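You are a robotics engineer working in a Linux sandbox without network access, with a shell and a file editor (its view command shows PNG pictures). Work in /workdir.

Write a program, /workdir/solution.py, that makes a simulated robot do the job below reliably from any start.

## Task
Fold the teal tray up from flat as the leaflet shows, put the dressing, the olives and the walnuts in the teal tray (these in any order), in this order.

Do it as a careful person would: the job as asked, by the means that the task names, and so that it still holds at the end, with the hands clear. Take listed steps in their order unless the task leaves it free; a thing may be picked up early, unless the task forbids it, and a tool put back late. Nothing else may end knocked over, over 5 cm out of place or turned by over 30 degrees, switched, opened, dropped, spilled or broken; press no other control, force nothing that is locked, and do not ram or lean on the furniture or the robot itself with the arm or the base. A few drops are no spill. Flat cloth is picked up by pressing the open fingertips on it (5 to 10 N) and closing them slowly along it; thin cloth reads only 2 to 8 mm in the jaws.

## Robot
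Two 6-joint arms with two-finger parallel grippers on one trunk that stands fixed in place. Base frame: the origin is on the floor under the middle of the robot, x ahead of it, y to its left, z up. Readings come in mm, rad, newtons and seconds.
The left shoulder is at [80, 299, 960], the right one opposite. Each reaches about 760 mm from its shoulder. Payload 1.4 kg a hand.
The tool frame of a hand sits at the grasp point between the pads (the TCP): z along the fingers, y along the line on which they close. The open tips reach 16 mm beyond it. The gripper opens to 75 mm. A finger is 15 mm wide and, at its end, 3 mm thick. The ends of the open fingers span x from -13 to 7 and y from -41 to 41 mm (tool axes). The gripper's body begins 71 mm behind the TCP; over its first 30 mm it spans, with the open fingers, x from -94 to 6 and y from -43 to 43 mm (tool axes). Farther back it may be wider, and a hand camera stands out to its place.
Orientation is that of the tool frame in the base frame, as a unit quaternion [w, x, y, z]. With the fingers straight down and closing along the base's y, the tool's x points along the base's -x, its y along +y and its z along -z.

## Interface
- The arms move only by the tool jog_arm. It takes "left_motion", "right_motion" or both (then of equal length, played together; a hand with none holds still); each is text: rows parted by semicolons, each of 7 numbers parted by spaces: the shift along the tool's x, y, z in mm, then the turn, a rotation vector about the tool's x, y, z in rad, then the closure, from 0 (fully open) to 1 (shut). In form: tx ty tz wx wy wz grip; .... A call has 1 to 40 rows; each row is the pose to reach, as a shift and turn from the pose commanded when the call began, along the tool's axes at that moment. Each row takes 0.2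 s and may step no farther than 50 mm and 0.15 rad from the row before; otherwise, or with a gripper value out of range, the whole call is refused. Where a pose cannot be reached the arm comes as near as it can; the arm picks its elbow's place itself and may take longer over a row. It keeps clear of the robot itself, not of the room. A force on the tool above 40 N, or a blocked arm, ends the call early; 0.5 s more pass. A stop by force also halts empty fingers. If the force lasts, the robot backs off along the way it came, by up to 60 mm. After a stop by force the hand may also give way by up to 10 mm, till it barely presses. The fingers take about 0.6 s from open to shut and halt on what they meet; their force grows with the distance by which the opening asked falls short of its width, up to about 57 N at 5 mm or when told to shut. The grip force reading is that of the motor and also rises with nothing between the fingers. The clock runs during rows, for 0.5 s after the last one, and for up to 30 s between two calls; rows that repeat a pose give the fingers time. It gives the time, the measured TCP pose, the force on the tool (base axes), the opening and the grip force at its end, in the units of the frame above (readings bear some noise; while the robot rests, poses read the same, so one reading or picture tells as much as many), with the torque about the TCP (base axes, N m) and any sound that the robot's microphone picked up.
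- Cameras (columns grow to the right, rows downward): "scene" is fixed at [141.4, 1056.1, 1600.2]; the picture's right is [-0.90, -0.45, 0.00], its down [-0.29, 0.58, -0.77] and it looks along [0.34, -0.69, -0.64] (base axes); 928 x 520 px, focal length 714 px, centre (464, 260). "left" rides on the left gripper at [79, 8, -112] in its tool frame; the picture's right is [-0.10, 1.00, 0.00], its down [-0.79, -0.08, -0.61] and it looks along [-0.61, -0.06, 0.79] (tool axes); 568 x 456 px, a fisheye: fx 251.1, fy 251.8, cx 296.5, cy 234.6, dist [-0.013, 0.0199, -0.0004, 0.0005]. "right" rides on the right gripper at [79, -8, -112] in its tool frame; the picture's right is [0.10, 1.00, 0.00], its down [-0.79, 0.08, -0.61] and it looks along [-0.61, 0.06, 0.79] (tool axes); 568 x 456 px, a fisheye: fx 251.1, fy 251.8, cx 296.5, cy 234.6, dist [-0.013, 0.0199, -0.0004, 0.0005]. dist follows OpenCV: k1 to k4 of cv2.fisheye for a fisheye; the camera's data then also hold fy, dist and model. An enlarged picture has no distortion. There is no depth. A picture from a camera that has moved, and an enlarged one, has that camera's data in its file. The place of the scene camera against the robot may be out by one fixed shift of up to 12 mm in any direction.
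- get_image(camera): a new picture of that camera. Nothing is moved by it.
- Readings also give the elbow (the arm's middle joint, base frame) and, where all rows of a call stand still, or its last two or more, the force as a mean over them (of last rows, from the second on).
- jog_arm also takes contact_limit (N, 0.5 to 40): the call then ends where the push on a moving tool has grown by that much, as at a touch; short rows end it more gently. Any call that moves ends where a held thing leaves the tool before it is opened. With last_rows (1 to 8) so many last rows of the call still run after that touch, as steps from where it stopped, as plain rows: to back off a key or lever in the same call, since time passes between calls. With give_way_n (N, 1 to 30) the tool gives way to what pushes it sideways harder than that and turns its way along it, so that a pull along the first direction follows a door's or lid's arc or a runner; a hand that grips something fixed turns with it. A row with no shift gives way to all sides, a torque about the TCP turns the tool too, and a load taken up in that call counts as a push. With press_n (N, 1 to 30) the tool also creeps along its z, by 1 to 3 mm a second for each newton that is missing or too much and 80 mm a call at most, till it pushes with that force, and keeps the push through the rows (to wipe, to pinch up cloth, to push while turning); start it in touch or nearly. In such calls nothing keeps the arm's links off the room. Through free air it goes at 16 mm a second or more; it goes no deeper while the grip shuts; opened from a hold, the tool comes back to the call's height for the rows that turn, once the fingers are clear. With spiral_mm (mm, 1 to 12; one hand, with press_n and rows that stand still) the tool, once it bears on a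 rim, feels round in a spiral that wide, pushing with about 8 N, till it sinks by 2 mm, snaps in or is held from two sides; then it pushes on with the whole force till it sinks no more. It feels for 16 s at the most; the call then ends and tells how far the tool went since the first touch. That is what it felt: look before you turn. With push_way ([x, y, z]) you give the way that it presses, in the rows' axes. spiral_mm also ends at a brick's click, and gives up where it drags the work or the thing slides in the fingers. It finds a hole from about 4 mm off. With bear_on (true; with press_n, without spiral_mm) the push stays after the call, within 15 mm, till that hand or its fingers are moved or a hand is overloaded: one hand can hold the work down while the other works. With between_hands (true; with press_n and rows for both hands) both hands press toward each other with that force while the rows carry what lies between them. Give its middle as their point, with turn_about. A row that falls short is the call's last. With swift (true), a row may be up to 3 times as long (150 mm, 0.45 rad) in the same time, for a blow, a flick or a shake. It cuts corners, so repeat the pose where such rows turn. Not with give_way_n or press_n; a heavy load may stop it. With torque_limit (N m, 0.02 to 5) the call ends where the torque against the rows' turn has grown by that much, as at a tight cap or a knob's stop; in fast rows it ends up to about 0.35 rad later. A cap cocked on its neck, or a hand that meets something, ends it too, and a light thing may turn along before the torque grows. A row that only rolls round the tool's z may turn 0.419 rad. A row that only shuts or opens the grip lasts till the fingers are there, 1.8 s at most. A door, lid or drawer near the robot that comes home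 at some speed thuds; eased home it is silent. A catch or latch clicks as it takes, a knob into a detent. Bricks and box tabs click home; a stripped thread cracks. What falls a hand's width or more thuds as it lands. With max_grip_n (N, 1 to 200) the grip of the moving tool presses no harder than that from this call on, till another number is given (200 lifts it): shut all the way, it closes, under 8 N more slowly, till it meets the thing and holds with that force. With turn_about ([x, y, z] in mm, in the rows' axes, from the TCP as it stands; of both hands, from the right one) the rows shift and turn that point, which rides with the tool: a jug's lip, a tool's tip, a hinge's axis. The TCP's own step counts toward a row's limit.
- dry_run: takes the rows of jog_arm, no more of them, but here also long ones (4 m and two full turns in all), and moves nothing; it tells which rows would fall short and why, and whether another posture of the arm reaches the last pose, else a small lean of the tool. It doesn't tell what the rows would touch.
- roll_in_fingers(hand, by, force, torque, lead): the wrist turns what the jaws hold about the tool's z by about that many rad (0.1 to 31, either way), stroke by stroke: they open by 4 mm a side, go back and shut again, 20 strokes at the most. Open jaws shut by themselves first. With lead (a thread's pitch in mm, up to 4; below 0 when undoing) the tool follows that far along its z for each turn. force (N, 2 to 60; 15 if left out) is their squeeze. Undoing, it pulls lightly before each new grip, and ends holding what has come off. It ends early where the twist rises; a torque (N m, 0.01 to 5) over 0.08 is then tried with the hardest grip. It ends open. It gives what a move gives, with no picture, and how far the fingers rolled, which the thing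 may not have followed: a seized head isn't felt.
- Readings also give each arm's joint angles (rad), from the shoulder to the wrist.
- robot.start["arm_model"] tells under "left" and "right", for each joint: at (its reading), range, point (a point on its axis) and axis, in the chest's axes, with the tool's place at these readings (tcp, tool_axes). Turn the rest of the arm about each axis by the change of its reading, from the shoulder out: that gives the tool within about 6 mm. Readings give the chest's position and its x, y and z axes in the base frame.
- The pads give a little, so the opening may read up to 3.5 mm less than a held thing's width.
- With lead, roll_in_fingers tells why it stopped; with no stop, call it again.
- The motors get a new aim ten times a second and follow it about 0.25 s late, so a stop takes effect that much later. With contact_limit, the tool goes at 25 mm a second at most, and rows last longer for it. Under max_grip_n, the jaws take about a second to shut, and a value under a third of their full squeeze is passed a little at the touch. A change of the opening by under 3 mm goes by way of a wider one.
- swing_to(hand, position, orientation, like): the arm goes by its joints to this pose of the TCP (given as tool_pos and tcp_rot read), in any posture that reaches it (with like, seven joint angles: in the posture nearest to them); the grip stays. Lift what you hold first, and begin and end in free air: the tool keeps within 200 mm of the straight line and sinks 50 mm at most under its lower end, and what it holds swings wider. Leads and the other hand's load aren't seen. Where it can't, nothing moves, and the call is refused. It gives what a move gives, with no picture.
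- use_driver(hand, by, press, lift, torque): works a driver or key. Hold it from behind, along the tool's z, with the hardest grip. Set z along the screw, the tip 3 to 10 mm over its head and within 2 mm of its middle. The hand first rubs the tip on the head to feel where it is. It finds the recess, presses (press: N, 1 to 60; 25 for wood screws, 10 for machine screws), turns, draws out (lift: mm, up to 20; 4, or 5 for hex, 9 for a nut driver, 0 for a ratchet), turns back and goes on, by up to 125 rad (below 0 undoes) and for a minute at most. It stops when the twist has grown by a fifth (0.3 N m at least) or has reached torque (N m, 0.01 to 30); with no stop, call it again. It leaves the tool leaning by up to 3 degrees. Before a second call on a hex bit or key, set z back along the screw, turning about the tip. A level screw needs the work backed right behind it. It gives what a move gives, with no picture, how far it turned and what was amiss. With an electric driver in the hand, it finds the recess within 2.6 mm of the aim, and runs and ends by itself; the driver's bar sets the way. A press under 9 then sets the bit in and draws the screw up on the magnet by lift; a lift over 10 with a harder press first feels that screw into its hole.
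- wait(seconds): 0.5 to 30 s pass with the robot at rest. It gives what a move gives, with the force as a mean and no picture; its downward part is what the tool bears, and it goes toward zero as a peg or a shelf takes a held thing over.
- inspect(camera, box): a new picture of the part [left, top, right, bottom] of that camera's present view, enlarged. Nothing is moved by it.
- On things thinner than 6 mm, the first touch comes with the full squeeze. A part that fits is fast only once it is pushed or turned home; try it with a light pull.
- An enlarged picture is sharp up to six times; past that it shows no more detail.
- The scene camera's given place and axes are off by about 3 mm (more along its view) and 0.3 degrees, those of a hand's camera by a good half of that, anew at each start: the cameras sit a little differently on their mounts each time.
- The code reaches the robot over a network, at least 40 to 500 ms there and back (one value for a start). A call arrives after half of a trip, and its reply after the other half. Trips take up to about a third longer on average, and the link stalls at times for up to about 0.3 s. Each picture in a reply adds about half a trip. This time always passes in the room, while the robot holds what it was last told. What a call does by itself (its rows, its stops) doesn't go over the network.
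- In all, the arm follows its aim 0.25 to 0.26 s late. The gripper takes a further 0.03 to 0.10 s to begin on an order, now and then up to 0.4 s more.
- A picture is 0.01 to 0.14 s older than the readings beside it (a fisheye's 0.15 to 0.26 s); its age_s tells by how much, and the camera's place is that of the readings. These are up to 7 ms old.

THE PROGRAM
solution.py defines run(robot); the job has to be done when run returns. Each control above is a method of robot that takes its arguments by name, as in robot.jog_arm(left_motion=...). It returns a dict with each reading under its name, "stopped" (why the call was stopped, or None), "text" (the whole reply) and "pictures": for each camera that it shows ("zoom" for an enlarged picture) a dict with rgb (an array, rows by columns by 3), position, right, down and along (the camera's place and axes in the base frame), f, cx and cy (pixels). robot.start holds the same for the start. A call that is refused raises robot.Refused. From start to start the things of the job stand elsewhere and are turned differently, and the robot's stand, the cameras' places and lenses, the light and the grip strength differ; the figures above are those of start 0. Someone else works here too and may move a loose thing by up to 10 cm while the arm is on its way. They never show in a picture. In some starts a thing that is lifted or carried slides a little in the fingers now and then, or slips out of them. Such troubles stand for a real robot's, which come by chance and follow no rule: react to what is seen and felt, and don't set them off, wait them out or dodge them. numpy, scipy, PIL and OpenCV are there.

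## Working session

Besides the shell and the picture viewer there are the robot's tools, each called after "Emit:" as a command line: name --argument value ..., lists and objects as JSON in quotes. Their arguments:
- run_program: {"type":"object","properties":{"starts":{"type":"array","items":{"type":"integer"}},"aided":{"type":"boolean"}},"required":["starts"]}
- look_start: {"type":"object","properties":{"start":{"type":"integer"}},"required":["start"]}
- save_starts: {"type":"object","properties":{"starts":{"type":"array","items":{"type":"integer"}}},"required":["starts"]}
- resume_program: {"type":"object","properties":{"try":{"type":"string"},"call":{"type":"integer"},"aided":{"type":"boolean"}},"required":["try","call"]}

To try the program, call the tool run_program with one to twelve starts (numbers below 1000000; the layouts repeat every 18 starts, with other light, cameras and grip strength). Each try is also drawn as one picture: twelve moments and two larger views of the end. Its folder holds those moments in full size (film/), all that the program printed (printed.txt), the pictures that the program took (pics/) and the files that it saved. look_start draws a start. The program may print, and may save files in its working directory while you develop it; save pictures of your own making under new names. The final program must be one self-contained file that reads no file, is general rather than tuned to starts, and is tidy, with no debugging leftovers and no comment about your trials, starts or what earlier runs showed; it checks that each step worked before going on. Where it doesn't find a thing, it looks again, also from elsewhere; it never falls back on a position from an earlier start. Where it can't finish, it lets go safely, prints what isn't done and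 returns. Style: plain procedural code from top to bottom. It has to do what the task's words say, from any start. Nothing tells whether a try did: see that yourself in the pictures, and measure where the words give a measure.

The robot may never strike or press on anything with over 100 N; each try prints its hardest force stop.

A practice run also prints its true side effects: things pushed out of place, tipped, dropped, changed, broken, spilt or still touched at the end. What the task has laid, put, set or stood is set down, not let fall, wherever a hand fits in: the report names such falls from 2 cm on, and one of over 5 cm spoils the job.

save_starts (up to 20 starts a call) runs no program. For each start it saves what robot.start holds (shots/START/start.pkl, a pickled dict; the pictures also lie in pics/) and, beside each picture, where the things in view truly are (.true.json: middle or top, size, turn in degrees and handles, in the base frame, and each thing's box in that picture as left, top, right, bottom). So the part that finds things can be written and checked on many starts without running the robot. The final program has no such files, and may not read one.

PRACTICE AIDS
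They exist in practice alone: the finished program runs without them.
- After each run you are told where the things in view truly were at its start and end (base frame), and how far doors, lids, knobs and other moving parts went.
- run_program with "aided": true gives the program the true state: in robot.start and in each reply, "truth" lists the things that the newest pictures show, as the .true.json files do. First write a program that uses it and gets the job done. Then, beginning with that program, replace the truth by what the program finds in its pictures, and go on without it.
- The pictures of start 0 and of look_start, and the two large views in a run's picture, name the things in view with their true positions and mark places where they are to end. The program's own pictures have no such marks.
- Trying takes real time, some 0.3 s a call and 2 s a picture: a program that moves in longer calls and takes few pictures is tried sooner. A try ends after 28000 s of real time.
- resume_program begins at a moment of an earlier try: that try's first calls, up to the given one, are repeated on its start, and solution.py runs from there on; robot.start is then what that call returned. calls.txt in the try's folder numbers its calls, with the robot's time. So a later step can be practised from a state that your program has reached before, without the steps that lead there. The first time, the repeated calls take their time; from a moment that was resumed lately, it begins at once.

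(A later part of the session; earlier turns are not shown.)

```bash
cd /workdir; ls src; wc -l src/p*.py; cat src/b.sh; cat lb.sh; ./lb.sh 080_start10 080_start9 080_start4 | head -150
```

```text
b.sh
dbg.py
mk.sh
mkr.py
off.py
p0.py
p1.py
p2.py
p3.py
p4.py
p9.py
t_ear.py
t_edge.py
t_held.py
t_jar.py
t_jar2.py
t_jar3.py
t_level.py
t_lid.py
t_look.py
t_start.py
t_tip.py
vl.py
x1.py
  298 src/p0.py
  384 src/p1.py
  301 src/p2.py
  184 src/p3.py
  106 src/p4.py
   37 src/p9.py
 1310 total
#!/bin/sh
cd /workdir/src; ./mk.sh $(ls p0.py p1.py p2.py p3.py p4.py p9.py dbg.py -U 2>/dev/null)
#!/bin/sh
# very brief log
for d in "$@"; do echo "== $d"; grep -e STEP -e '  !' -e BAD -e unsettled -e elbow -e FAIL -e ' slide' -e ' goal' -e ' mark' -e None /workdir/runs/$d/log.txt | sed -e 's/ est W.*TRUE//' -e 's/out of reach, approached as far as the arm can: row [0-9]*//' | cut -c1-170; done
== 080_start10
3 5s goal 160.0 345 140 (375 18 y94 t0) W -0 -0
5 8s slide [-32. 126.  -0.] -2.464912189113292 (375 18 y94 t0) W -0 -0
15 25s slide [-10.  26.  -0.] -3.1058298437752256 (352 117 y94 t0) W 0 0
25 38s slide [-3.  5. -0.] -3.378009008914944 (345 138 y95 t0) W 0 0
50 83s STEP ('wall', -1) (346 138 y94 t0) W 30 1
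72 119s STEP ('wall', 1) (345 138 y93 t0) W 37 23
91 156s STEP ('wall', -1) (345 140 y93 t0) W 85 23
97 165s   ! ["right hand  (row 3: the arm would meet the robot's body; short by 4.0 mm and 0.0 rad)"]
99 166s   ! ["right hand  (row 2: the arm would meet the robot's body; short by 5.0 mm and 0.017 rad)"]
101 168s   ! ["right hand  (row 2: the arm would meet the robot's body; short by 5.0 mm and 0.017 rad)"]
115 197s STEP ('wall', 1) (346 140 y94 t0) W 85 89 |-1 -13 o0 t-0 i-0 |-1 -13 o0 t-0 i-0
116 202s mark bring [12. -1.  0.] -16.80906797129491 (346 140 y94 t0) W 85 89 |-1 -13 o0 t-0 i-0 |-1 -13 o0 t-0 i-0
126 218s mark bring [ 2. -0.  0.] -0.5251541223862262 (356 138 y77 t0) W 85 89 |-1 -13 o1 t-0 i-0 |-1 -13 o0 t-0 i-0
139 241s    look l 204 0.89 BAD d11 [131.  95.  48.] [-1. -0.] 
150 267s STEP ('ear', 1, 1) (357 137 y77 t0) W 85 89 |-1 98 o1 t-0 i-0 |-1 -13 o0 t-0 i-0
176 314s STEP ('ear', 1, -1) (362 137 y76 t0) W 86 89 |93 98 o1 t-0 i-0 |-1 -13 o0 t-0 i-0
177 318s mark bring [-2.  1.  0.] 180.85797744998195 (362 137 y76 t0) W 86 89 |93 98 o1 t-0 i-0 |-1 -13 o0 t-0 i-0
189 344s mark bring [-0.  1.  0.] 0.06027459852356287 (357 141 y77 t0) W 85 89 |93 98 o0 t-0 i-0 |-0 -13 o1 t1 i1
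220 404s STEP ('ear', 1, 1) (356 141 y76 t0) W 89 86 |-13 96 o1 t1 i1 |97 93 o0 t-0 i-0
244 449s STEP ('ear', 1, -1) (357 140 y76 t0) W 89 85 |97 96 o1 t1 i1 |97 93 o0 t-0 i-0
245 454s mark bring [ 4. -2.  0.] 1.4246430511221178 (357 140 y76 t0) W 89 85 |97 96 o1 t1 i1 |97 93 o0 t-0 i-0
261 490s STEP ('outer', 1) (356 142 y75 t0) W 89 86 |96 95 o30 t1 i1 |97 93 o0 t-0 i-0
290 548s   ! ['heard: click']
298 563s STEP ('outer', 1) (355 143 y74 t0) W 89 90 |89 89 o89 t94 i85 |97 93 o0 t-0 i-0
299 567s mark bring [ 6. -4.  0.] 182.5162660735515 (355 143 y74 t0) W 89 90 |89 89 o89 t94 i85 |97 93 o0 t-0 i-0
313 594s mark bring [ 1. 11.  0.] 0.3219412065685674 (358 135 y76 t0) W 89 90 |89 89 o89 t94 i85 |97 93 o1 t1 i-0
332 641s STEP ('outer', 1) (359 135 y76 t0) W 90 91 |92 97 o27 t1 i1 |89 89 o89 t94 i85
359 697s   ! ['heard: click']
367 712s STEP ('outer', 1) (360 135 y76 t0) W 90 91 |89 89 o89 t94 i85 |89 89 o89 t94 i86
372 724s mark dressing (360 135 y76 t0) W 90 91 |89 89 o89 t94 i85 |89 89 o89 t94 i86
373 726s   ! ["right hand  (row 7: the arm would meet the robot's body; short by 6.0 mm and 0.017 rad)"]
375 728s   ! ["right hand  (row 1: the arm would meet the robot's body; short by 9.0 mm and 0.017 rad)"]
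377 729s   ! ["right hand  (row 1: the arm would meet the robot's body; short by 4.0 mm and 0.0 rad)"]
382 740s mark dressing (360 135 y76 t0) W 90 91 |89 89 o89 t94 i85 |89 89 o89 t94 i86
383 742s   ! ["right hand  (row 8: the arm would meet the robot's body; short by 21.0 mm and 0.035 rad)"]
383 742s    unsettled r [-476.  -31.  182.] c [-491.  -29.  165.] F [ 0. -1.  1.] g 72.2 
386 745s   ! ["right hand  (row 1: the arm would meet the robot's body; short by 10.0 mm and 0.017 rad)"]
388 746s   ! ["right hand  (row 1: the arm would meet the robot's body; short by 3.0 mm and 0.0 rad)"]
393 757s mark dressing (360 135 y76 t0) W 90 91 |89 89 o89 t94 i85 |89 89 o89 t94 i86
394 760s   ! ["right hand  (row 8: the arm would meet the robot's body; short by 17.0 mm and 0.017 rad)"]
394 760s    unsettled r [-478.  -31.  182.] c [-490.  -28.  167.] F [-0. -1.  0.] g 71.8 
397 763s   ! ["right hand  (row 1: the arm would meet the robot's body; short by 12.0 mm and 0.017 rad)"]
399 764s   ! ["right hand  (row 2: the arm would meet the robot's body; short by 12.0 mm and 0.017 rad)"]
399 764s    unsettled r [-479.  -32.  181.] c [-482.  -39.  170.] F [-0.  0.  1.] g 71.8 
403 774s    unsettled r [-477.  -32.  280.] c [-482.  -39.  270.] F [-1. -0. -2.] g 61.4 
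405 778s    unsettled r [-332.  -54.  315.] c [-338.  -62.  306.] F [-1.  1. -0.] g 75.1 
407 779s mark dressing (360 135 y76 t0) W 90 91 |89 89 o89 t94 i85 |89 89 o89 t94 i86
408 782s   ! ["right hand  (row 8: the arm would meet the robot's body; short by 22.0 mm and 0.035 rad)"]
408 782s    unsettled r [-470.  -26.  186.] c [-491.  -29.  162.] F [ 0. -1.  0.] g 72.2 
411 785s   ! ["right hand  (row 1: the arm would meet the robot's body; short by 12.0 mm and 0.017 rad)"]
411 785s    unsettled r [-470.  -26.  186.] c [-477.  -29.  176.] F [0. 0. 0.] g 72.2 
414 788s   ! ["right hand  (row 1: the arm would meet the robot's body; short by 4.0 mm and 0.0 rad)"]
419 799s mark dressing (360 135 y76 t0) W 90 91 |89 89 o89 t94 i85 |89 89 o89 t94 i86
420 802s   ! ["right hand  (row 8: the arm would meet the robot's body; short by 22.0 mm and 0.035 rad)"]
420 802s    unsettled r [-473.  -30.  182.] c [-490.  -29.  163.] F [ 0. -1.  1.] g 74.7 
423 804s   ! ["right hand  (row 1: the arm would meet the robot's body; short by 11.0 mm and 0.017 rad)"]
425 806s   ! ["right hand  (row 1: the arm would meet the robot's body; short by 3.0 mm and 0.0 rad)"]
430 816s mark dressing (360 135 y76 t0) W 90 91 |89 89 o89 t94 i85 |89 89 o89 t94 i86
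431 819s   ! ["right hand  (row 7: the arm would meet the robot's body; short by 4.0 mm and 0.0 rad)"]
433 820s   ! ["right hand  (row 1: the arm would meet the robot's body; short by 12.0 mm and 0.017 rad)"]
435 822s   ! ["right hand  (row 2: the arm would meet the robot's body; short by 11.0 mm and 0.0 rad)"]
440 832s mark dressing (360 135 y76 t0) W 90 91 |89 89 o89 t94 i85 |89 89 o89 t94 i86
441 835s   ! ["right hand  (row 8: the arm would meet the robot's body; short by 23.0 mm and 0.035 rad)"]
441 835s    unsettled r [-471.  -28.  185.] c [-491.  -31.  161.] F [ 0. -2.  2.] g 72.2 
444 838s   ! ["right hand  (row 1: the arm would meet the robot's body; short by 13.0 mm and 0.017 rad)"]
444 838s    unsettled r [-472.  -28.  185.] c [-478.  -31.  175.] F [ 1. -0. -0.] g 72.2 
447 841s   ! ["right hand  (row 2: the arm would meet the robot's body; short by 14.0 mm and 0.017 rad)"]
447 841s    unsettled r [-472.  -29.  185.] c [-476.  -36.  173.] F [1. 1. 0.] g 72.2 
451 851s    unsettled r [-472.  -29.  284.] c [-476.  -36.  273.] F [ 0.  0. -0.] g 61.0 
453 855s    unsettled r [-333.  -57.  318.] c [-338.  -64.  306.] F [-1.  1. -2.] g 75.1 
455 856s mark dressing (360 135 y76 t0) W 90 91 |89 89 o89 t94 i85 |89 89 o89 t94 i86
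456 859s   ! ["right hand  (row 8: the arm would meet the robot's body; short by 20.0 mm and 0.035 rad)"]
456 859s    unsettled r [-473.  -26.  186.] c [-492.  -30.  160.] F [-0. -1.  1.] g 72.2 
459 862s   ! ["right hand  (row 1: the arm would meet the robot's body; short by 13.0 mm and 0.017 rad)"]
459 862s    unsettled r [-473.  -26.  186.] c [-479.  -29.  175.] F [ 1. -0.  1.] g 72.2 
462 865s   ! ["right hand  (row 2: the arm would meet the robot's body; short by 13.0 mm and 0.017 rad)"]
462 865s    unsettled r [-473.  -27.  184.] c [-477.  -34.  174.] F [1. 1. 1.] g 72.2 
466 875s    unsettled r [-473.  -28.  283.] c [-477.  -34.  274.] F [-0. -0. -1.] g 61.8 
468 879s    unsettled r [-335.  -54.  317.] c [-339.  -62.  306.] F [ 0. -1.  1.] g 74.7 
470 881s mark dressing (360 135 y76 t0) W 90 91 |89 89 o89 t94 i85 |89 89 o89 t94 i86
471 884s   ! ["right hand  (row 8: the arm would meet the robot's body; short by 20.0 mm and 0.035 rad)"]
471 884s    unsettled r [-475.  -27.  185.] c [-492.  -30.  160.] F [-0.  0.  0.] g 71.8 
474 886s   ! ["right hand  (row 1: the arm would meet the robot's body; short by 11.0 mm and 0.017 rad)"]
474 886s    unsettled r [-475.  -27.  185.] c [-481.  -30.  175.] F [-0. -1. -1.] g 71.8 
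477 889s   ! ["right hand  (row 1: the arm would meet the robot's body; short by 3.0 mm and 0.0 rad)"]
482 900s mark dressing (360 135 y76 t0) W 90 91 |89 89 o89 t94 i85 |89 89 o89 t94 i86
483 902s   ! ["right hand  (row 7: the arm would meet the robot's body; short by 4.0 mm and 0.0 rad)"]
485 904s   ! ["right hand  (row 1: the arm would meet the robot's body; short by 11.0 mm and 0.017 rad)"]
487 905s   ! ["right hand  (row 1: the arm would meet the robot's body; short by 4.0 mm and 0.0 rad)"]
== 080_start9
3 4s goal 312.0 419.0 183.20523987417448 (440 118 y82 t0) W -0 -0
5 8s slide [-19.  59.  -0.] 10.602163804319673 (440 118 y82 t0) W -0 -0
15 23s slide [-9. 19. -0.] 10.393076775170528 (431 162 y83 t0) W 0 0
29 49s slide [-5. -3. -0.] 1.8967506430496428 (426 182 y91 t0) W 0 0
47 81s    elbow r 0.39
48 86s    elbow r 0.38
54 96s STEP ('wall', -1) (429 180 y92 t0) W 31 0
80 138s STEP ('wall', 1) (428 180 y91 t0) W 37 23
103 181s STEP ('wall', -1) (428 181 y92 t0) W 85 23
111 194s   ! ['stopped in row 8 (left hand): the force on the tool passed its limit at 40 N (the readings are from after the stop); the commanded pose is now the mea']
117 203s STEP ('wall', 1) (431 181 y93 t0) W 84 26
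129 220s   ! ['stopped in row 6 (left hand): the force on the tool passed its limit at 40 N (the readings are from after the stop); the commanded pose is now the mea']
135 228s STEP ('wall', 1) (433 181 y95 t0) W 84 26
143 241s   ! ['stopped in row 7 (left hand): the force on the tool passed its limit at 40 N (the readings are from after the stop); the commanded pose is now the mea']
149 250s STEP ('wall', 1) (436 182 y96 t0) W 84 26
157 263s   ! ['stopped in row 6 (left hand): the force on the tool passed its limit at 40 N (the readings are from after the stop); the commanded pose is now the mea']
163 272s STEP ('wall', 1) (439 182 y98 t0) W 84 26
171 284s   ! ['stopped in row 5 (left hand): the force on the tool passed its limit at 40 N (the readings are from after the stop); the commanded pose is now the mea']
177 293s STEP ('wall', 1) (442 183 y100 t0) W 84 26
195 332s STEP ('wall', 1) (444 183 y101 t0) W 84 88 |-1 -12 o0 t0 i-0 |-1 -12 o0 t0 i0
196 338s mark bring [-62.  -3.  -0.] -23.842911627731738 (444 183 y101 t0) W 84 88 |-1 -12 o0 t0 i-0 |-1 -12 o0 t0 i0
208 357s mark bring [ 2. -6. -0.] -0.20423575143446726 (382 180 y77 t0) W 84 87 |-1 -12 o0 t0 i-0 |-1 -12 o1 t0 i0
236 412s STEP ('ear', 1, 1) (385 180 y77 t0) W 84 88 |-1 96 o0 t0 i-0 |-1 -12 o1 t0 i0
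264 464s STEP ('ear', 1, -1) (389 179 y77 t0) W 85 88 |88 96 o0 t0 i-0 |-1 -12 o0 t0 i0
265 469s mark bring [-9. -1. -0.] 180.0655769444689 (389 179 y77 t0) W 85 88 |88 96 o0 t0 i-0 |-1 -12 o0 t0 i0
279 497s mark bring [  2. -11.  -0.] 1.2797848672489636 (381 193 y76 t0) W 85 88 |88 96 o1 t0 i-0 |-1 -12 o1 t0 i-0
308 559s STEP ('ear', 1, 1) (383 192 y75 t0) W 88 85 |-12 97 o1 t0 i-0 |96 88 o1 t0 i-0
332 607s STEP ('ear', 1, -1) (386 192 y75 t0) W 88 85 |88 97 o0 t0 i-0 |95 88 o0 t0 i-0
333 612s mark bring [ -7. -12.  -0.] 1.317332895933717 (386 192 y75 t0) W 88 85 |88 97 o0 t0 i-0 |95 88 o0 t0 i-0
349 648s STEP ('outer', 1) (385 193 y75 t0) W 88 85 |88 97 o25 t1 i1 |95 88 o0 t0 i-0
371 696s   ! ['heard: click']
379 711s STEP ('outer', 1) (386 192 y75 t0) W 88 90 |89 89 o89 t88 i91 |95 88 o0 t0 i-0
380 716s mark bring [ -5. -12.  -0.] 182.06264924632723 (386 192 y75 t0) W 88 90 |89 89 o89 t88 i91 |95 88 o0 t0 i-0
394 745s mark bring [ 5. -4. -0.] 1.8855521604467071 (378 189 y76 t0) W 88 90 |89 89 o89 t88 i91 |95 88 o0 t0 i-0
417 797s STEP ('outer', 1) (376 189 y75 t0) W 90 91 |88 95 o25 t1 i1 |89 89 o89 t88 i91
439 844s   ! ['heard: click']
447 859s STEP ('outer', 1) (378 189 y74 t0) W 90 91 |89 89 o89 t89 i90 |89 89 o89 t88 i91
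452 871s mark dressing (378 189 y74 t0) W 90 90 |89 89 o89 t89 i90 |89 89 o89 t88 i91
467 906s mark olives (380 191 y74 t0) W 90 90 |89 89 o89 t89 i90 |89 89 o89 t88 i91
482 939s mark walnuts (380 191 y74 t0) W 90 90 |89 89 o89 t89 i90 |89 89 o89 t88 i91
497 971s    look r 225 0.48 BAD d18 [-390.  -49.  290.] [-0.  2.] 
== 080_start4
3 5s goal 214.0 345 140 (437 168 y117 t0) W -0 -0
5 8s slide [-94. -36.   0.] -18.264190619275425 (437 168 y117 t0) W -0 -0
15 27s slide [-21.  -2.   0.] -16.449156400485762 (363 134 y115 t0) W 0 0
32 61s slide [ 3. -1.  0.] -1.429874761676217 (338 131 y100 t0) W 0 0
56 112s STEP ('wall', -1) (342 129 y102 t0) W 31 1
80 156s STEP ('wall', 1) (341 128 y102 t0) W 37 22
103 205s STEP ('wall', -1) (341 129 y102 t0) W 86 22
123 251s STEP ('wall', 1) (343 128 y102 t0) W 86 89 |-1 -14 o0 t1 i-0 |-1 -14 o0 t0 i-0
124 257s mark bring [18. 12.  0.] -19.531216808588155 (343 128 y102 t0) W 86 89 |-1 -14 o0 t1 i-0 |-1 -14 o0 t0 i-0
136 278s mark bring [-9. -8.  0.] 1.327243522228457 (362 139 y82 t0) W 86 88 |-1 -13 o0 t1 i-0 |-1 -13 o1 t0 i-0
164 338s STEP ('ear', 1, 1) (360 139 y82 t0) W 86 89 |-1 99 o1 t1 i-0 |-1 -13 o1 t0 i-0
194 398s STEP ('ear', 1, -1) (358 139 y82 t0) W 86 89 |85 99 o0 t1 i-0 |-1 -13 o0 t0 i-0
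195 404s mark bring [4. 1. 0.] 181.2176405092722 (358 139 y82 t0) W 86 89 |85 99 o0 t1 i-0 |-1 -13 o0 t0 i-0
209 435s mark bring [-14.   1.   0.] 1.5230818335228378 (380 138 y82 t0) W 86 88 |84 99 o0 t1 i-0 |-1 -13 o1 t0 i-0
240 504s STEP ('ear', 1, 1) (376 139 y82 t0) W 88 86 |-13 99 o1 t0 i-0 |99 84 o0 t1 i-0
264 557s STEP ('ear', 1, -1) (377 138 y82 t0) W 89 86 |85 99 o1 t0 i-0 |99 84 o0 t1 i-0
265 562s mark bring [-14.   2.   0.] 0.8025600223748199 (377 138 y82 t0) W 89 86 |85 99 o1 t0 i-0 |99 84 o0 t1 i-0
```

```bash
cd /workdir; cat src/p0.py src/p4.py src/p9.py
```

```text
"""Fold the teal tray up from its flat blank, then stand the three jars in it.

Lengths are in mm, angles in degrees, forces in N; a pose is a 4 x 4 matrix.
The tray's frame lies on the table under the middle of its floor: u runs along
the tray to the robot's left, v across it toward the robot, z up.  The hands are
soft and not quite where they read, so each keeps its own estimate of that
frame, renewed through its own camera just before it touches anything.
"""
import re
from types import SimpleNamespace

import cv2
import numpy as np
from scipy.ndimage import median_filter
from scipy.optimize import least_squares
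from scipy.spatial.transform import Rotation

TABLE = 740.0                       # height of the table top
CARD = 1.5                          # thickness of the card
JARS = {'dressing': 88, 'olives': 76, 'walnuts': 62}        # their heights
JAR_RADIUS, LID, BOARD = 23.3, 14, 12                       # a lid's depth, the board's thickness
HANDS = ('left', 'right')
OTHER = {'left': 'right', 'right': 'left'}
END = {'left': 1, 'right': -1}      # the sign of u on each hand's side
FAR, NEAR = ('wall', -1), ('wall', 1)
WALLS = [FAR, NEAR]                 # a crease is named by its kind and the signs of its u and v
EARS = [('ear', end, side) for end in (1, -1) for side in (1, -1)]
FLAPS = [(kind, end) for end in (1, -1) for kind in ('outer', 'top', 'inner')]
OUTER = ('outer', 1)                # the first crease of the flap on the left
GRASP = 20                          # how far under its top a jar is held
JOINTS = [0, 1, 3, 4, 5, 6]         # those of the seven readings that move
STIFFNESS = np.array([400, 400, 400, 17, 15, 11]) * 1000.0     # N mm per rad
HEEL = np.array([4, 0, 16.5])       # lowest corner of a leaning fingertip
TIP = np.array([-2.5, 0, 16.5])     # middle of the fingertip's end
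HOLD = np.array([0, 0, -3.0])       # where a held jar's axis passes between the pads

S = SimpleNamespace()               # the robot and what is known of the room


# ---------------------------------------------------------------- geometry

def vec(*values):
    return np.array(values, float)


def cos_sin(degrees):
    return np.cos(np.radians(degrees)), np.sin(np.radians(degrees))


def circle(radius):
    return np.c_[radius * np.stack(cos_sin(np.arange(0, 360, 6)), 1), np.zeros(60)]


def rotation(vector):
    return cv2.Rodrigues(np.array(vector, float))[0]


def rotation_vector(matrix):
    return Rotation.from_matrix(matrix).as_rotvec()


def rot_x(degrees):
    return rotation([np.radians(degrees), 0, 0])


def rot_y(degrees):
    return rotation([0, np.radians(degrees), 0])


def rot_z(degrees):
    return rotation([0, 0, np.radians(degrees)])


def pose(position=(0, 0, 0), axes=np.eye(3)):
    result = np.eye(4)
    result[:3, :3], result[:3, 3] = axes, position
    return result


def inv(matrix):
    return np.linalg.inv(matrix)


def apply(frame, points):
    return np.asarray(points, float) @ frame[:3, :3].T + frame[:3, 3]


def turned_about(point, axes):
    point = np.asarray(point, float)
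    return pose(point - axes @ point, axes)


def raised(frame, height):
    return pose([0, 0, height]) @ frame


def on_table(x, y, yaw):
    return pose([x, y, TABLE], rot_z(yaw))


def yaw_of(frame):
    return np.degrees(np.arctan2(frame[1, 0], frame[0, 0]))


def gap_between(a, b):
    """Distance (mm) and angle (rad) from one pose to another."""
    return (np.linalg.norm(b[:3, 3] - a[:3, 3]),
            np.linalg.norm(rotation_vector(a[:3, :3].T @ b[:3, :3])))


def blend(a, b, part):
    turn = rotation_vector(a[:3, :3].T @ b[:3, :3])
    return pose(a[:3, 3] + (b[:3, 3] - a[:3, 3]) * part, a[:3, :3] @ rotation(turn * part))


def lean(azimuth, tilt):
    """Tool axes with the fingers tilted from straight down toward an azimuth, camera beneath."""
    return rot_z(azimuth) @ rot_y(-tilt) @ np.diag([-1.0, 1.0, -1.0])


def from_end(hand, tilt):
    """Tool axes, in the tray's frame, of a hand that leans in from its own end."""
    return lean(90 + 90 * END[hand], tilt)


def placed(position, axes, point):
    """The tool pose that puts a point of the tool at a position."""
    return pose(np.asarray(position, float) - axes @ point, axes)


# -------------------------------------------------------------------- arms

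def read_arm(model, chest):
    axes = np.array(model['axis'])[JOINTS]
    tool_axes = Rotation.from_matrix(np.array(model['tool_axes']).T).as_matrix()
    return SimpleNamespace(
        at=np.array(model['at'])[JOINTS], limits=np.array(model['range'])[JOINTS],
        points=np.array(model['point'])[JOINTS] + chest,
        axes=axes / np.linalg.norm(axes, axis=1, keepdims=True),
        tool=pose(np.array(model['tcp']) + chest, tool_axes))


def forward(hand, joints):
    """The tool pose at these joint angles, with a point on each joint's axis and its direction."""
    arm, moved, points, axes = S.arm[hand], np.eye(4), [], []
    for point, axis, change in zip(arm.points, arm.axes, joints - arm.at):
        points.append(apply(moved, point))
        axes.append(moved[:3, :3] @ axis)
        moved = turned_about(points[-1], rotation(axes[-1] * change)) @ moved
    return moved @ arm.tool, np.array(points), np.array(axes)


def trued(hand, tool, sign=1):
    """A tool pose as read, turned about its tip by what the hand was seen to be askew; or back."""
    tip = apply(tool, TIP)
    return turned_about(tip, rotation(sign * rot_z(azimuth_to(hand, tip)) @ S.skew[hand])) @ tool


def solve_joints(hand, target):
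    """Joint angles for a tool pose, and by how much they miss it."""
    target = trued(hand, target, -1)
    joints = np.array(S.reading[hand + '_joint angles'])[JOINTS]
    for _ in range(60):
        tool, points, axes = forward(hand, joints)
        error = np.r_[target[:3, 3] - tool[:3, 3],
                      200 * rotation_vector(target[:3, :3] @ tool[:3, :3].T)]
        if np.linalg.norm(error) < 0.05:
            break
        slope = np.r_[np.cross(axes, tool[:3, 3] - points).T, 200 * axes.T]
        change = np.linalg.solve(slope.T @ slope + 25 * np.eye(6), slope.T @ error)
        change *= min(1, 0.4 / np.abs(change).max())
        joints = np.clip(joints + change, *S.arm[hand].limits.T)
    return joints, np.linalg.norm(error)


def in_reach(hand, target, elbow=0.6):
    """Whether the arm gets there with its elbow still bent by so many rad."""
    joints, miss = solve_joints(hand, target)
    return miss < 1 and joints[2] > elbow


def loaded(hand, target, force, point):
    """The command that leaves the soft arm at a pose while a tool point pushes with a force."""
    joints, _ = solve_joints(hand, target)
    tool, points, axes = forward(hand, joints)
    torque = np.cross(axes, apply(tool, point) - points) @ force
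    return forward(hand, joints + torque / STIFFNESS)[0] @ inv(tool) @ target


def azimuth_to(hand, position):
    way = np.asarray(position)[:2] - S.arm[hand].points[0, :2]
    return np.degrees(np.arctan2(way[1], way[0]))


def lifted(hand, height):
    """The hand's pose raised by a height, and drawn toward the shoulder as far as reach demands."""
    target = raised(S.command[hand], height)
    back = pose([*-10 * vec(*cos_sin(azimuth_to(hand, target[:3, 3]))), 0])
    for _ in range(12):
        if in_reach(hand, target, 0.5):
            break
        target = back @ target
    return target


def took(reply):
    if 'left_tool_pos' in reply:
        S.reading = reply
    S.clicks += 'click' in reply['text']
    note('reply', reply)
    return reply


def as_read(hand):
    w, x, y, z = S.reading[hand + '_tcp_rot']
    return pose(S.reading[hand + '_tool_pos'], Rotation.from_quat([x, y, z, w]).as_matrix())


def measured(hand):
    return trued(hand, as_read(hand))


def finger_gap(hand):
    return S.reading[hand + '_finger_gap']


def dwell(seconds):
    took(S.robot.wait(seconds=seconds))


def play(rows, **options):
    """Send rows of (pose, closure) for one or both hands; False if they were cut short."""
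    count, first = len(next(iter(rows.values()))), 0
    while first < count:
        last = first + 1
        while last < min(count, first + 40) and all(
                gap_between(S.command[hand], rows[hand][last][0])[1] < 1.2 for hand in rows):
            last += 1
        motions = {}
        for hand in rows:
            lines = []
            for target, closure in rows[hand][first:last]:
                change = inv(trued(hand, S.command[hand], -1)) @ trued(hand, target, -1)
                lines.append('%.2f %.2f %.2f %.5f %.5f %.5f %.3f' % (
                    *change[:3, 3], *rotation_vector(change[:3, :3]), closure))
            motions[hand + '_motion'] = '; '.join(lines)
        reply = took(S.robot.jog_arm(**motions, **options))
        short = re.search(r'out of reach.*?row (\d+)', reply['text'])
        for hand in rows:
            row = min(last, first + int(short.group(1))) if short else last
            S.command[hand], S.closure[hand] = rows[hand][row - 1]
        if reply['stopped']:
            S.command = {hand: measured(hand) for hand in HANDS}
        if short or reply['stopped']:
            return False
        first = last
    return True


def move(paths, step=49, hold=0, **options):
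    """Take hands through poses, or (pose, closure) pairs, in rows of at most step mm."""
    rows = {hand: [(S.command[hand], S.closure[hand])] for hand in paths}
    for index in range(max(map(len, paths.values()))):
        legs, count = {}, 1
        for hand, path in paths.items():
            start, goal = rows[hand][-1], path[min(index, len(path) - 1)]
            legs[hand] = start, goal if isinstance(goal, tuple) else (goal, start[1])
            distance, angle = gap_between(start[0], legs[hand][1][0])
            count = max(count, int(np.ceil(max(distance / step, angle / 0.14))))
        for part in np.arange(1, count + 1) / count:
            for hand, (start, goal) in legs.items():
                rows[hand].append((blend(start[0], goal[0], part),
                                   start[1] + (goal[1] - start[1]) * part))
    return play({hand: r[1:] + r[-1:] * hold for hand, r in rows.items()}, **options)


def glide(hand, *path, closure=None, speed=45):
    """A free move through poses that starts softly and ends at rest; speed is in mm a row."""
    path = [S.command[hand], *path]
    gaps = [gap_between(a, b) for a, b in zip(path, path[1:])]
    along = np.cumsum([0] + [max(distance, 330 * angle, 1e-3) for distance, angle in gaps])
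    count, rows = int(np.ceil(along[-1] * 1.5 / speed)) + 1, []
    for part in np.arange(1, count + 1) / count:
        done = along[-1] * part * part * (3 - 2 * part)
        i = min(np.searchsorted(along, done, 'right') - 1, len(gaps) - 1)
        rows.append((blend(path[i], path[i + 1], (done - along[i]) / (along[i + 1] - along[i])),
                     S.closure[hand] if closure is None else closure))
    done = move({hand: rows}, hold=2)
    if gap_between(S.command[hand], measured(hand))[0] > 12:
        note('tip', 'unsettled', hand, TIP)
        dwell(1)
    return done


def set_fingers(hand, closure, hold=2, **options):
    return move({hand: [(S.command[hand], closure)]}, hold=hold, **options)


# ------------------------------------------------------------------ the jars

def over_spot(name, u, height, tilt):
    """The right hand's pose when the jar it holds is at a height over its spot in the tray."""
    return at('right', [u, 0, CARD + JARS[name] - GRASP + height], lean(-10, tilt), HOLD)


def jar_tilt(name, lid, u):
    """The least tilt at which the right hand can both take a jar and set it in the tray."""
    for tilt in range(24, 60, 3):
        taking = pose(lid - [0, 0, GRASP], lean(azimuth_to('right', lid), tilt))
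        if all(in_reach('right', target) for target in (taking, raised(taking, 50), over_spot(name, u, 70, tilt))):
            break
    return tilt


def sight_jar(name, lid, u, back, up):
    """Home in on a jar from behind and above it; gives where its lid is, or None if that is not seen."""
    for _ in range(4):
        tilt, azimuth = jar_tilt(name, lid, u), azimuth_to('right', lid)
        hover = pose(lid + [*-back * vec(*cos_sin(azimuth)), up - GRASP], lean(azimuth, tilt))
        glide('right', lifted('right', max(0, hover[2, 3] - S.command['right'][2, 3])), hover, closure=0.04)
        S.command['right'] = measured('right')
        view = take_picture('right')
        expected, lid = lid, find_lid(view, name, lid[2] - JARS[name])
        note('jar', name, view, expected, lid)
        if lid is None or np.linalg.norm(lid - expected) < up / 3:
            break
    return lid


def take_jar(name, lid, u):
    """Grip a jar; gives the hand's tilt, or None if it holds nothing."""
    roughly = sight_jar(name, lid, u, 70, 110)
    if roughly is None:
        return None
    for back, up in ((55, 50), (70, 80)):
        lid = sight_jar(name, roughly, u, back, up)
        if lid is not None:
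            tilt = jar_tilt(name, lid, u)
            S.held, S.grasp = name, placed(lid - [0, 0, GRASP], lean(azimuth_to('right', lid), tilt), HOLD)
            glide('right', S.grasp, speed=25)
            set_fingers('right', 1, hold=5, max_grip_n=40)
            note('grip', name)
            return tilt if holding_jar() else None
    return None


def lower_jar(goal):
    """Lower the held jar till something bears it; True if that is no higher than the goal."""
    if not (glide('right', raised(goal, 70), raised(goal, 12), speed=25) and holding_jar()):
        return False
    down = S.command['right'][:3, :3].T @ [0, 0, -1]
    move({'right': [S.command['right']]}, hold=10, press_n=4, push_way=down.round(3).tolist())
    S.command['right'] = measured('right')
    return (S.command['right'] - goal)[2, 3] < 25


def release_jar():
    set_fingers('right', min(0.18, S.closure['right']), hold=3)
    glide('right', lifted('right', 45), lifted('right', 100), speed=30)


def set_jar_in(name, u, tilt):
    """Carry the held jar over the tray and stand it on its spot, unless it is lost on the way."""
    for height in (110, 110, 150, 110, 190, 110):
        before, lookout = S.tray['right'], over_spot(name, -25 - 1.8 * tilt, height, tilt)
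        glide('right', lifted('right', max(0, lookout[2, 3] + 12 - S.command['right'][2, 3])), speed=30)
        if holding_jar():
            glide('right', lookout, speed=35)
        note('grip', name)
        if not holding_jar():
            return
        if (look('right', span=150) and gap_between(before, S.tray['right'])[0] < 40
                and lower_jar(over_spot(name, u, 0, tilt))):
            return
    raise RuntimeError('the %s found no room in the tray' % name)


def in_tray(name, lid):
    u, v, z = apply(inv(S.tray['right']), lid)
    return abs(u) < 100 and abs(v) < 45 and abs(z - JARS[name]) < 25


def fill_tray():
    """Stand the jars in the tray, the nearest first and from the far end on."""
    glide('left', lifted('left', 60), pose([280, 400, 980], lean(0, 10)))
    S.least_overlap = 0.5           # the jars will hide part of the tray
    for _ in range(10):
        lids = survey_jars(S.waiting)
        S.waiting = [name for name in S.waiting if not (name in lids and in_tray(name, lids[name]))]
        seen = [name for name in S.waiting if name in lids]
        if not seen:
            break
        name = min(seen, key=lambda name: np.linalg.norm(lids[name][:2] - S.arm['right'].points[0, :2]))
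        u = 60 * (len(S.waiting) - 2)
        note('mark', name)
        tilt = take_jar(name, lids[name], u)
        if tilt:
            set_jar_in(name, u, tilt)
        note('grip', name)
        release_jar()
    require(not S.waiting, 'not every jar was found and seen to stand in the tray')
    park_right()


# ------------------------------------------------------------------- the job

def begin(robot):
    S.robot, S.reading, S.clicks = robot, robot.start, 0
    chest = np.array(robot.start['chest position'])
    S.arm = {hand: read_arm(robot.start['arm_model'][hand], chest) for hand in HANDS}
    S.skew = {hand: np.zeros(3) for hand in HANDS}
    S.command = {hand: measured(hand) for hand in HANDS}
    S.closure = dict.fromkeys(HANDS, 0.0)
    S.angles = dict.fromkeys(WALLS + EARS + FLAPS, 0.0)
    S.least_overlap, S.folded, S.waiting = 0.9, False, list(JARS)


def give_up(failure):
    """Say what is left undone, put a held jar back and take both hands away."""
    left = ['folding the tray'] * (not S.folded) + ['putting in the ' + name for name in S.waiting]
    print('Not done: %s (%s)' % (', '.join(left), failure))
    if holding_jar():
        lower_jar(S.grasp)
        release_jar()
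    for hand in HANDS:
        let_go(hand)


def run(robot):
    begin(robot)
    try:
        find_blank()
        x = max(S.edge + 107, 345)
        y = clear_of_jars(x, survey_jars(JARS))
        note('goal', S.edge, x, y)
        fold_long_walls(on_table(x, y, 93))
        fold_ends(on_table(max(S.edge + 70, 360), y, 78))
        S.folded = True
        fill_tray()
    except (RuntimeError, robot.Refused) as failure:
        give_up(failure)
```

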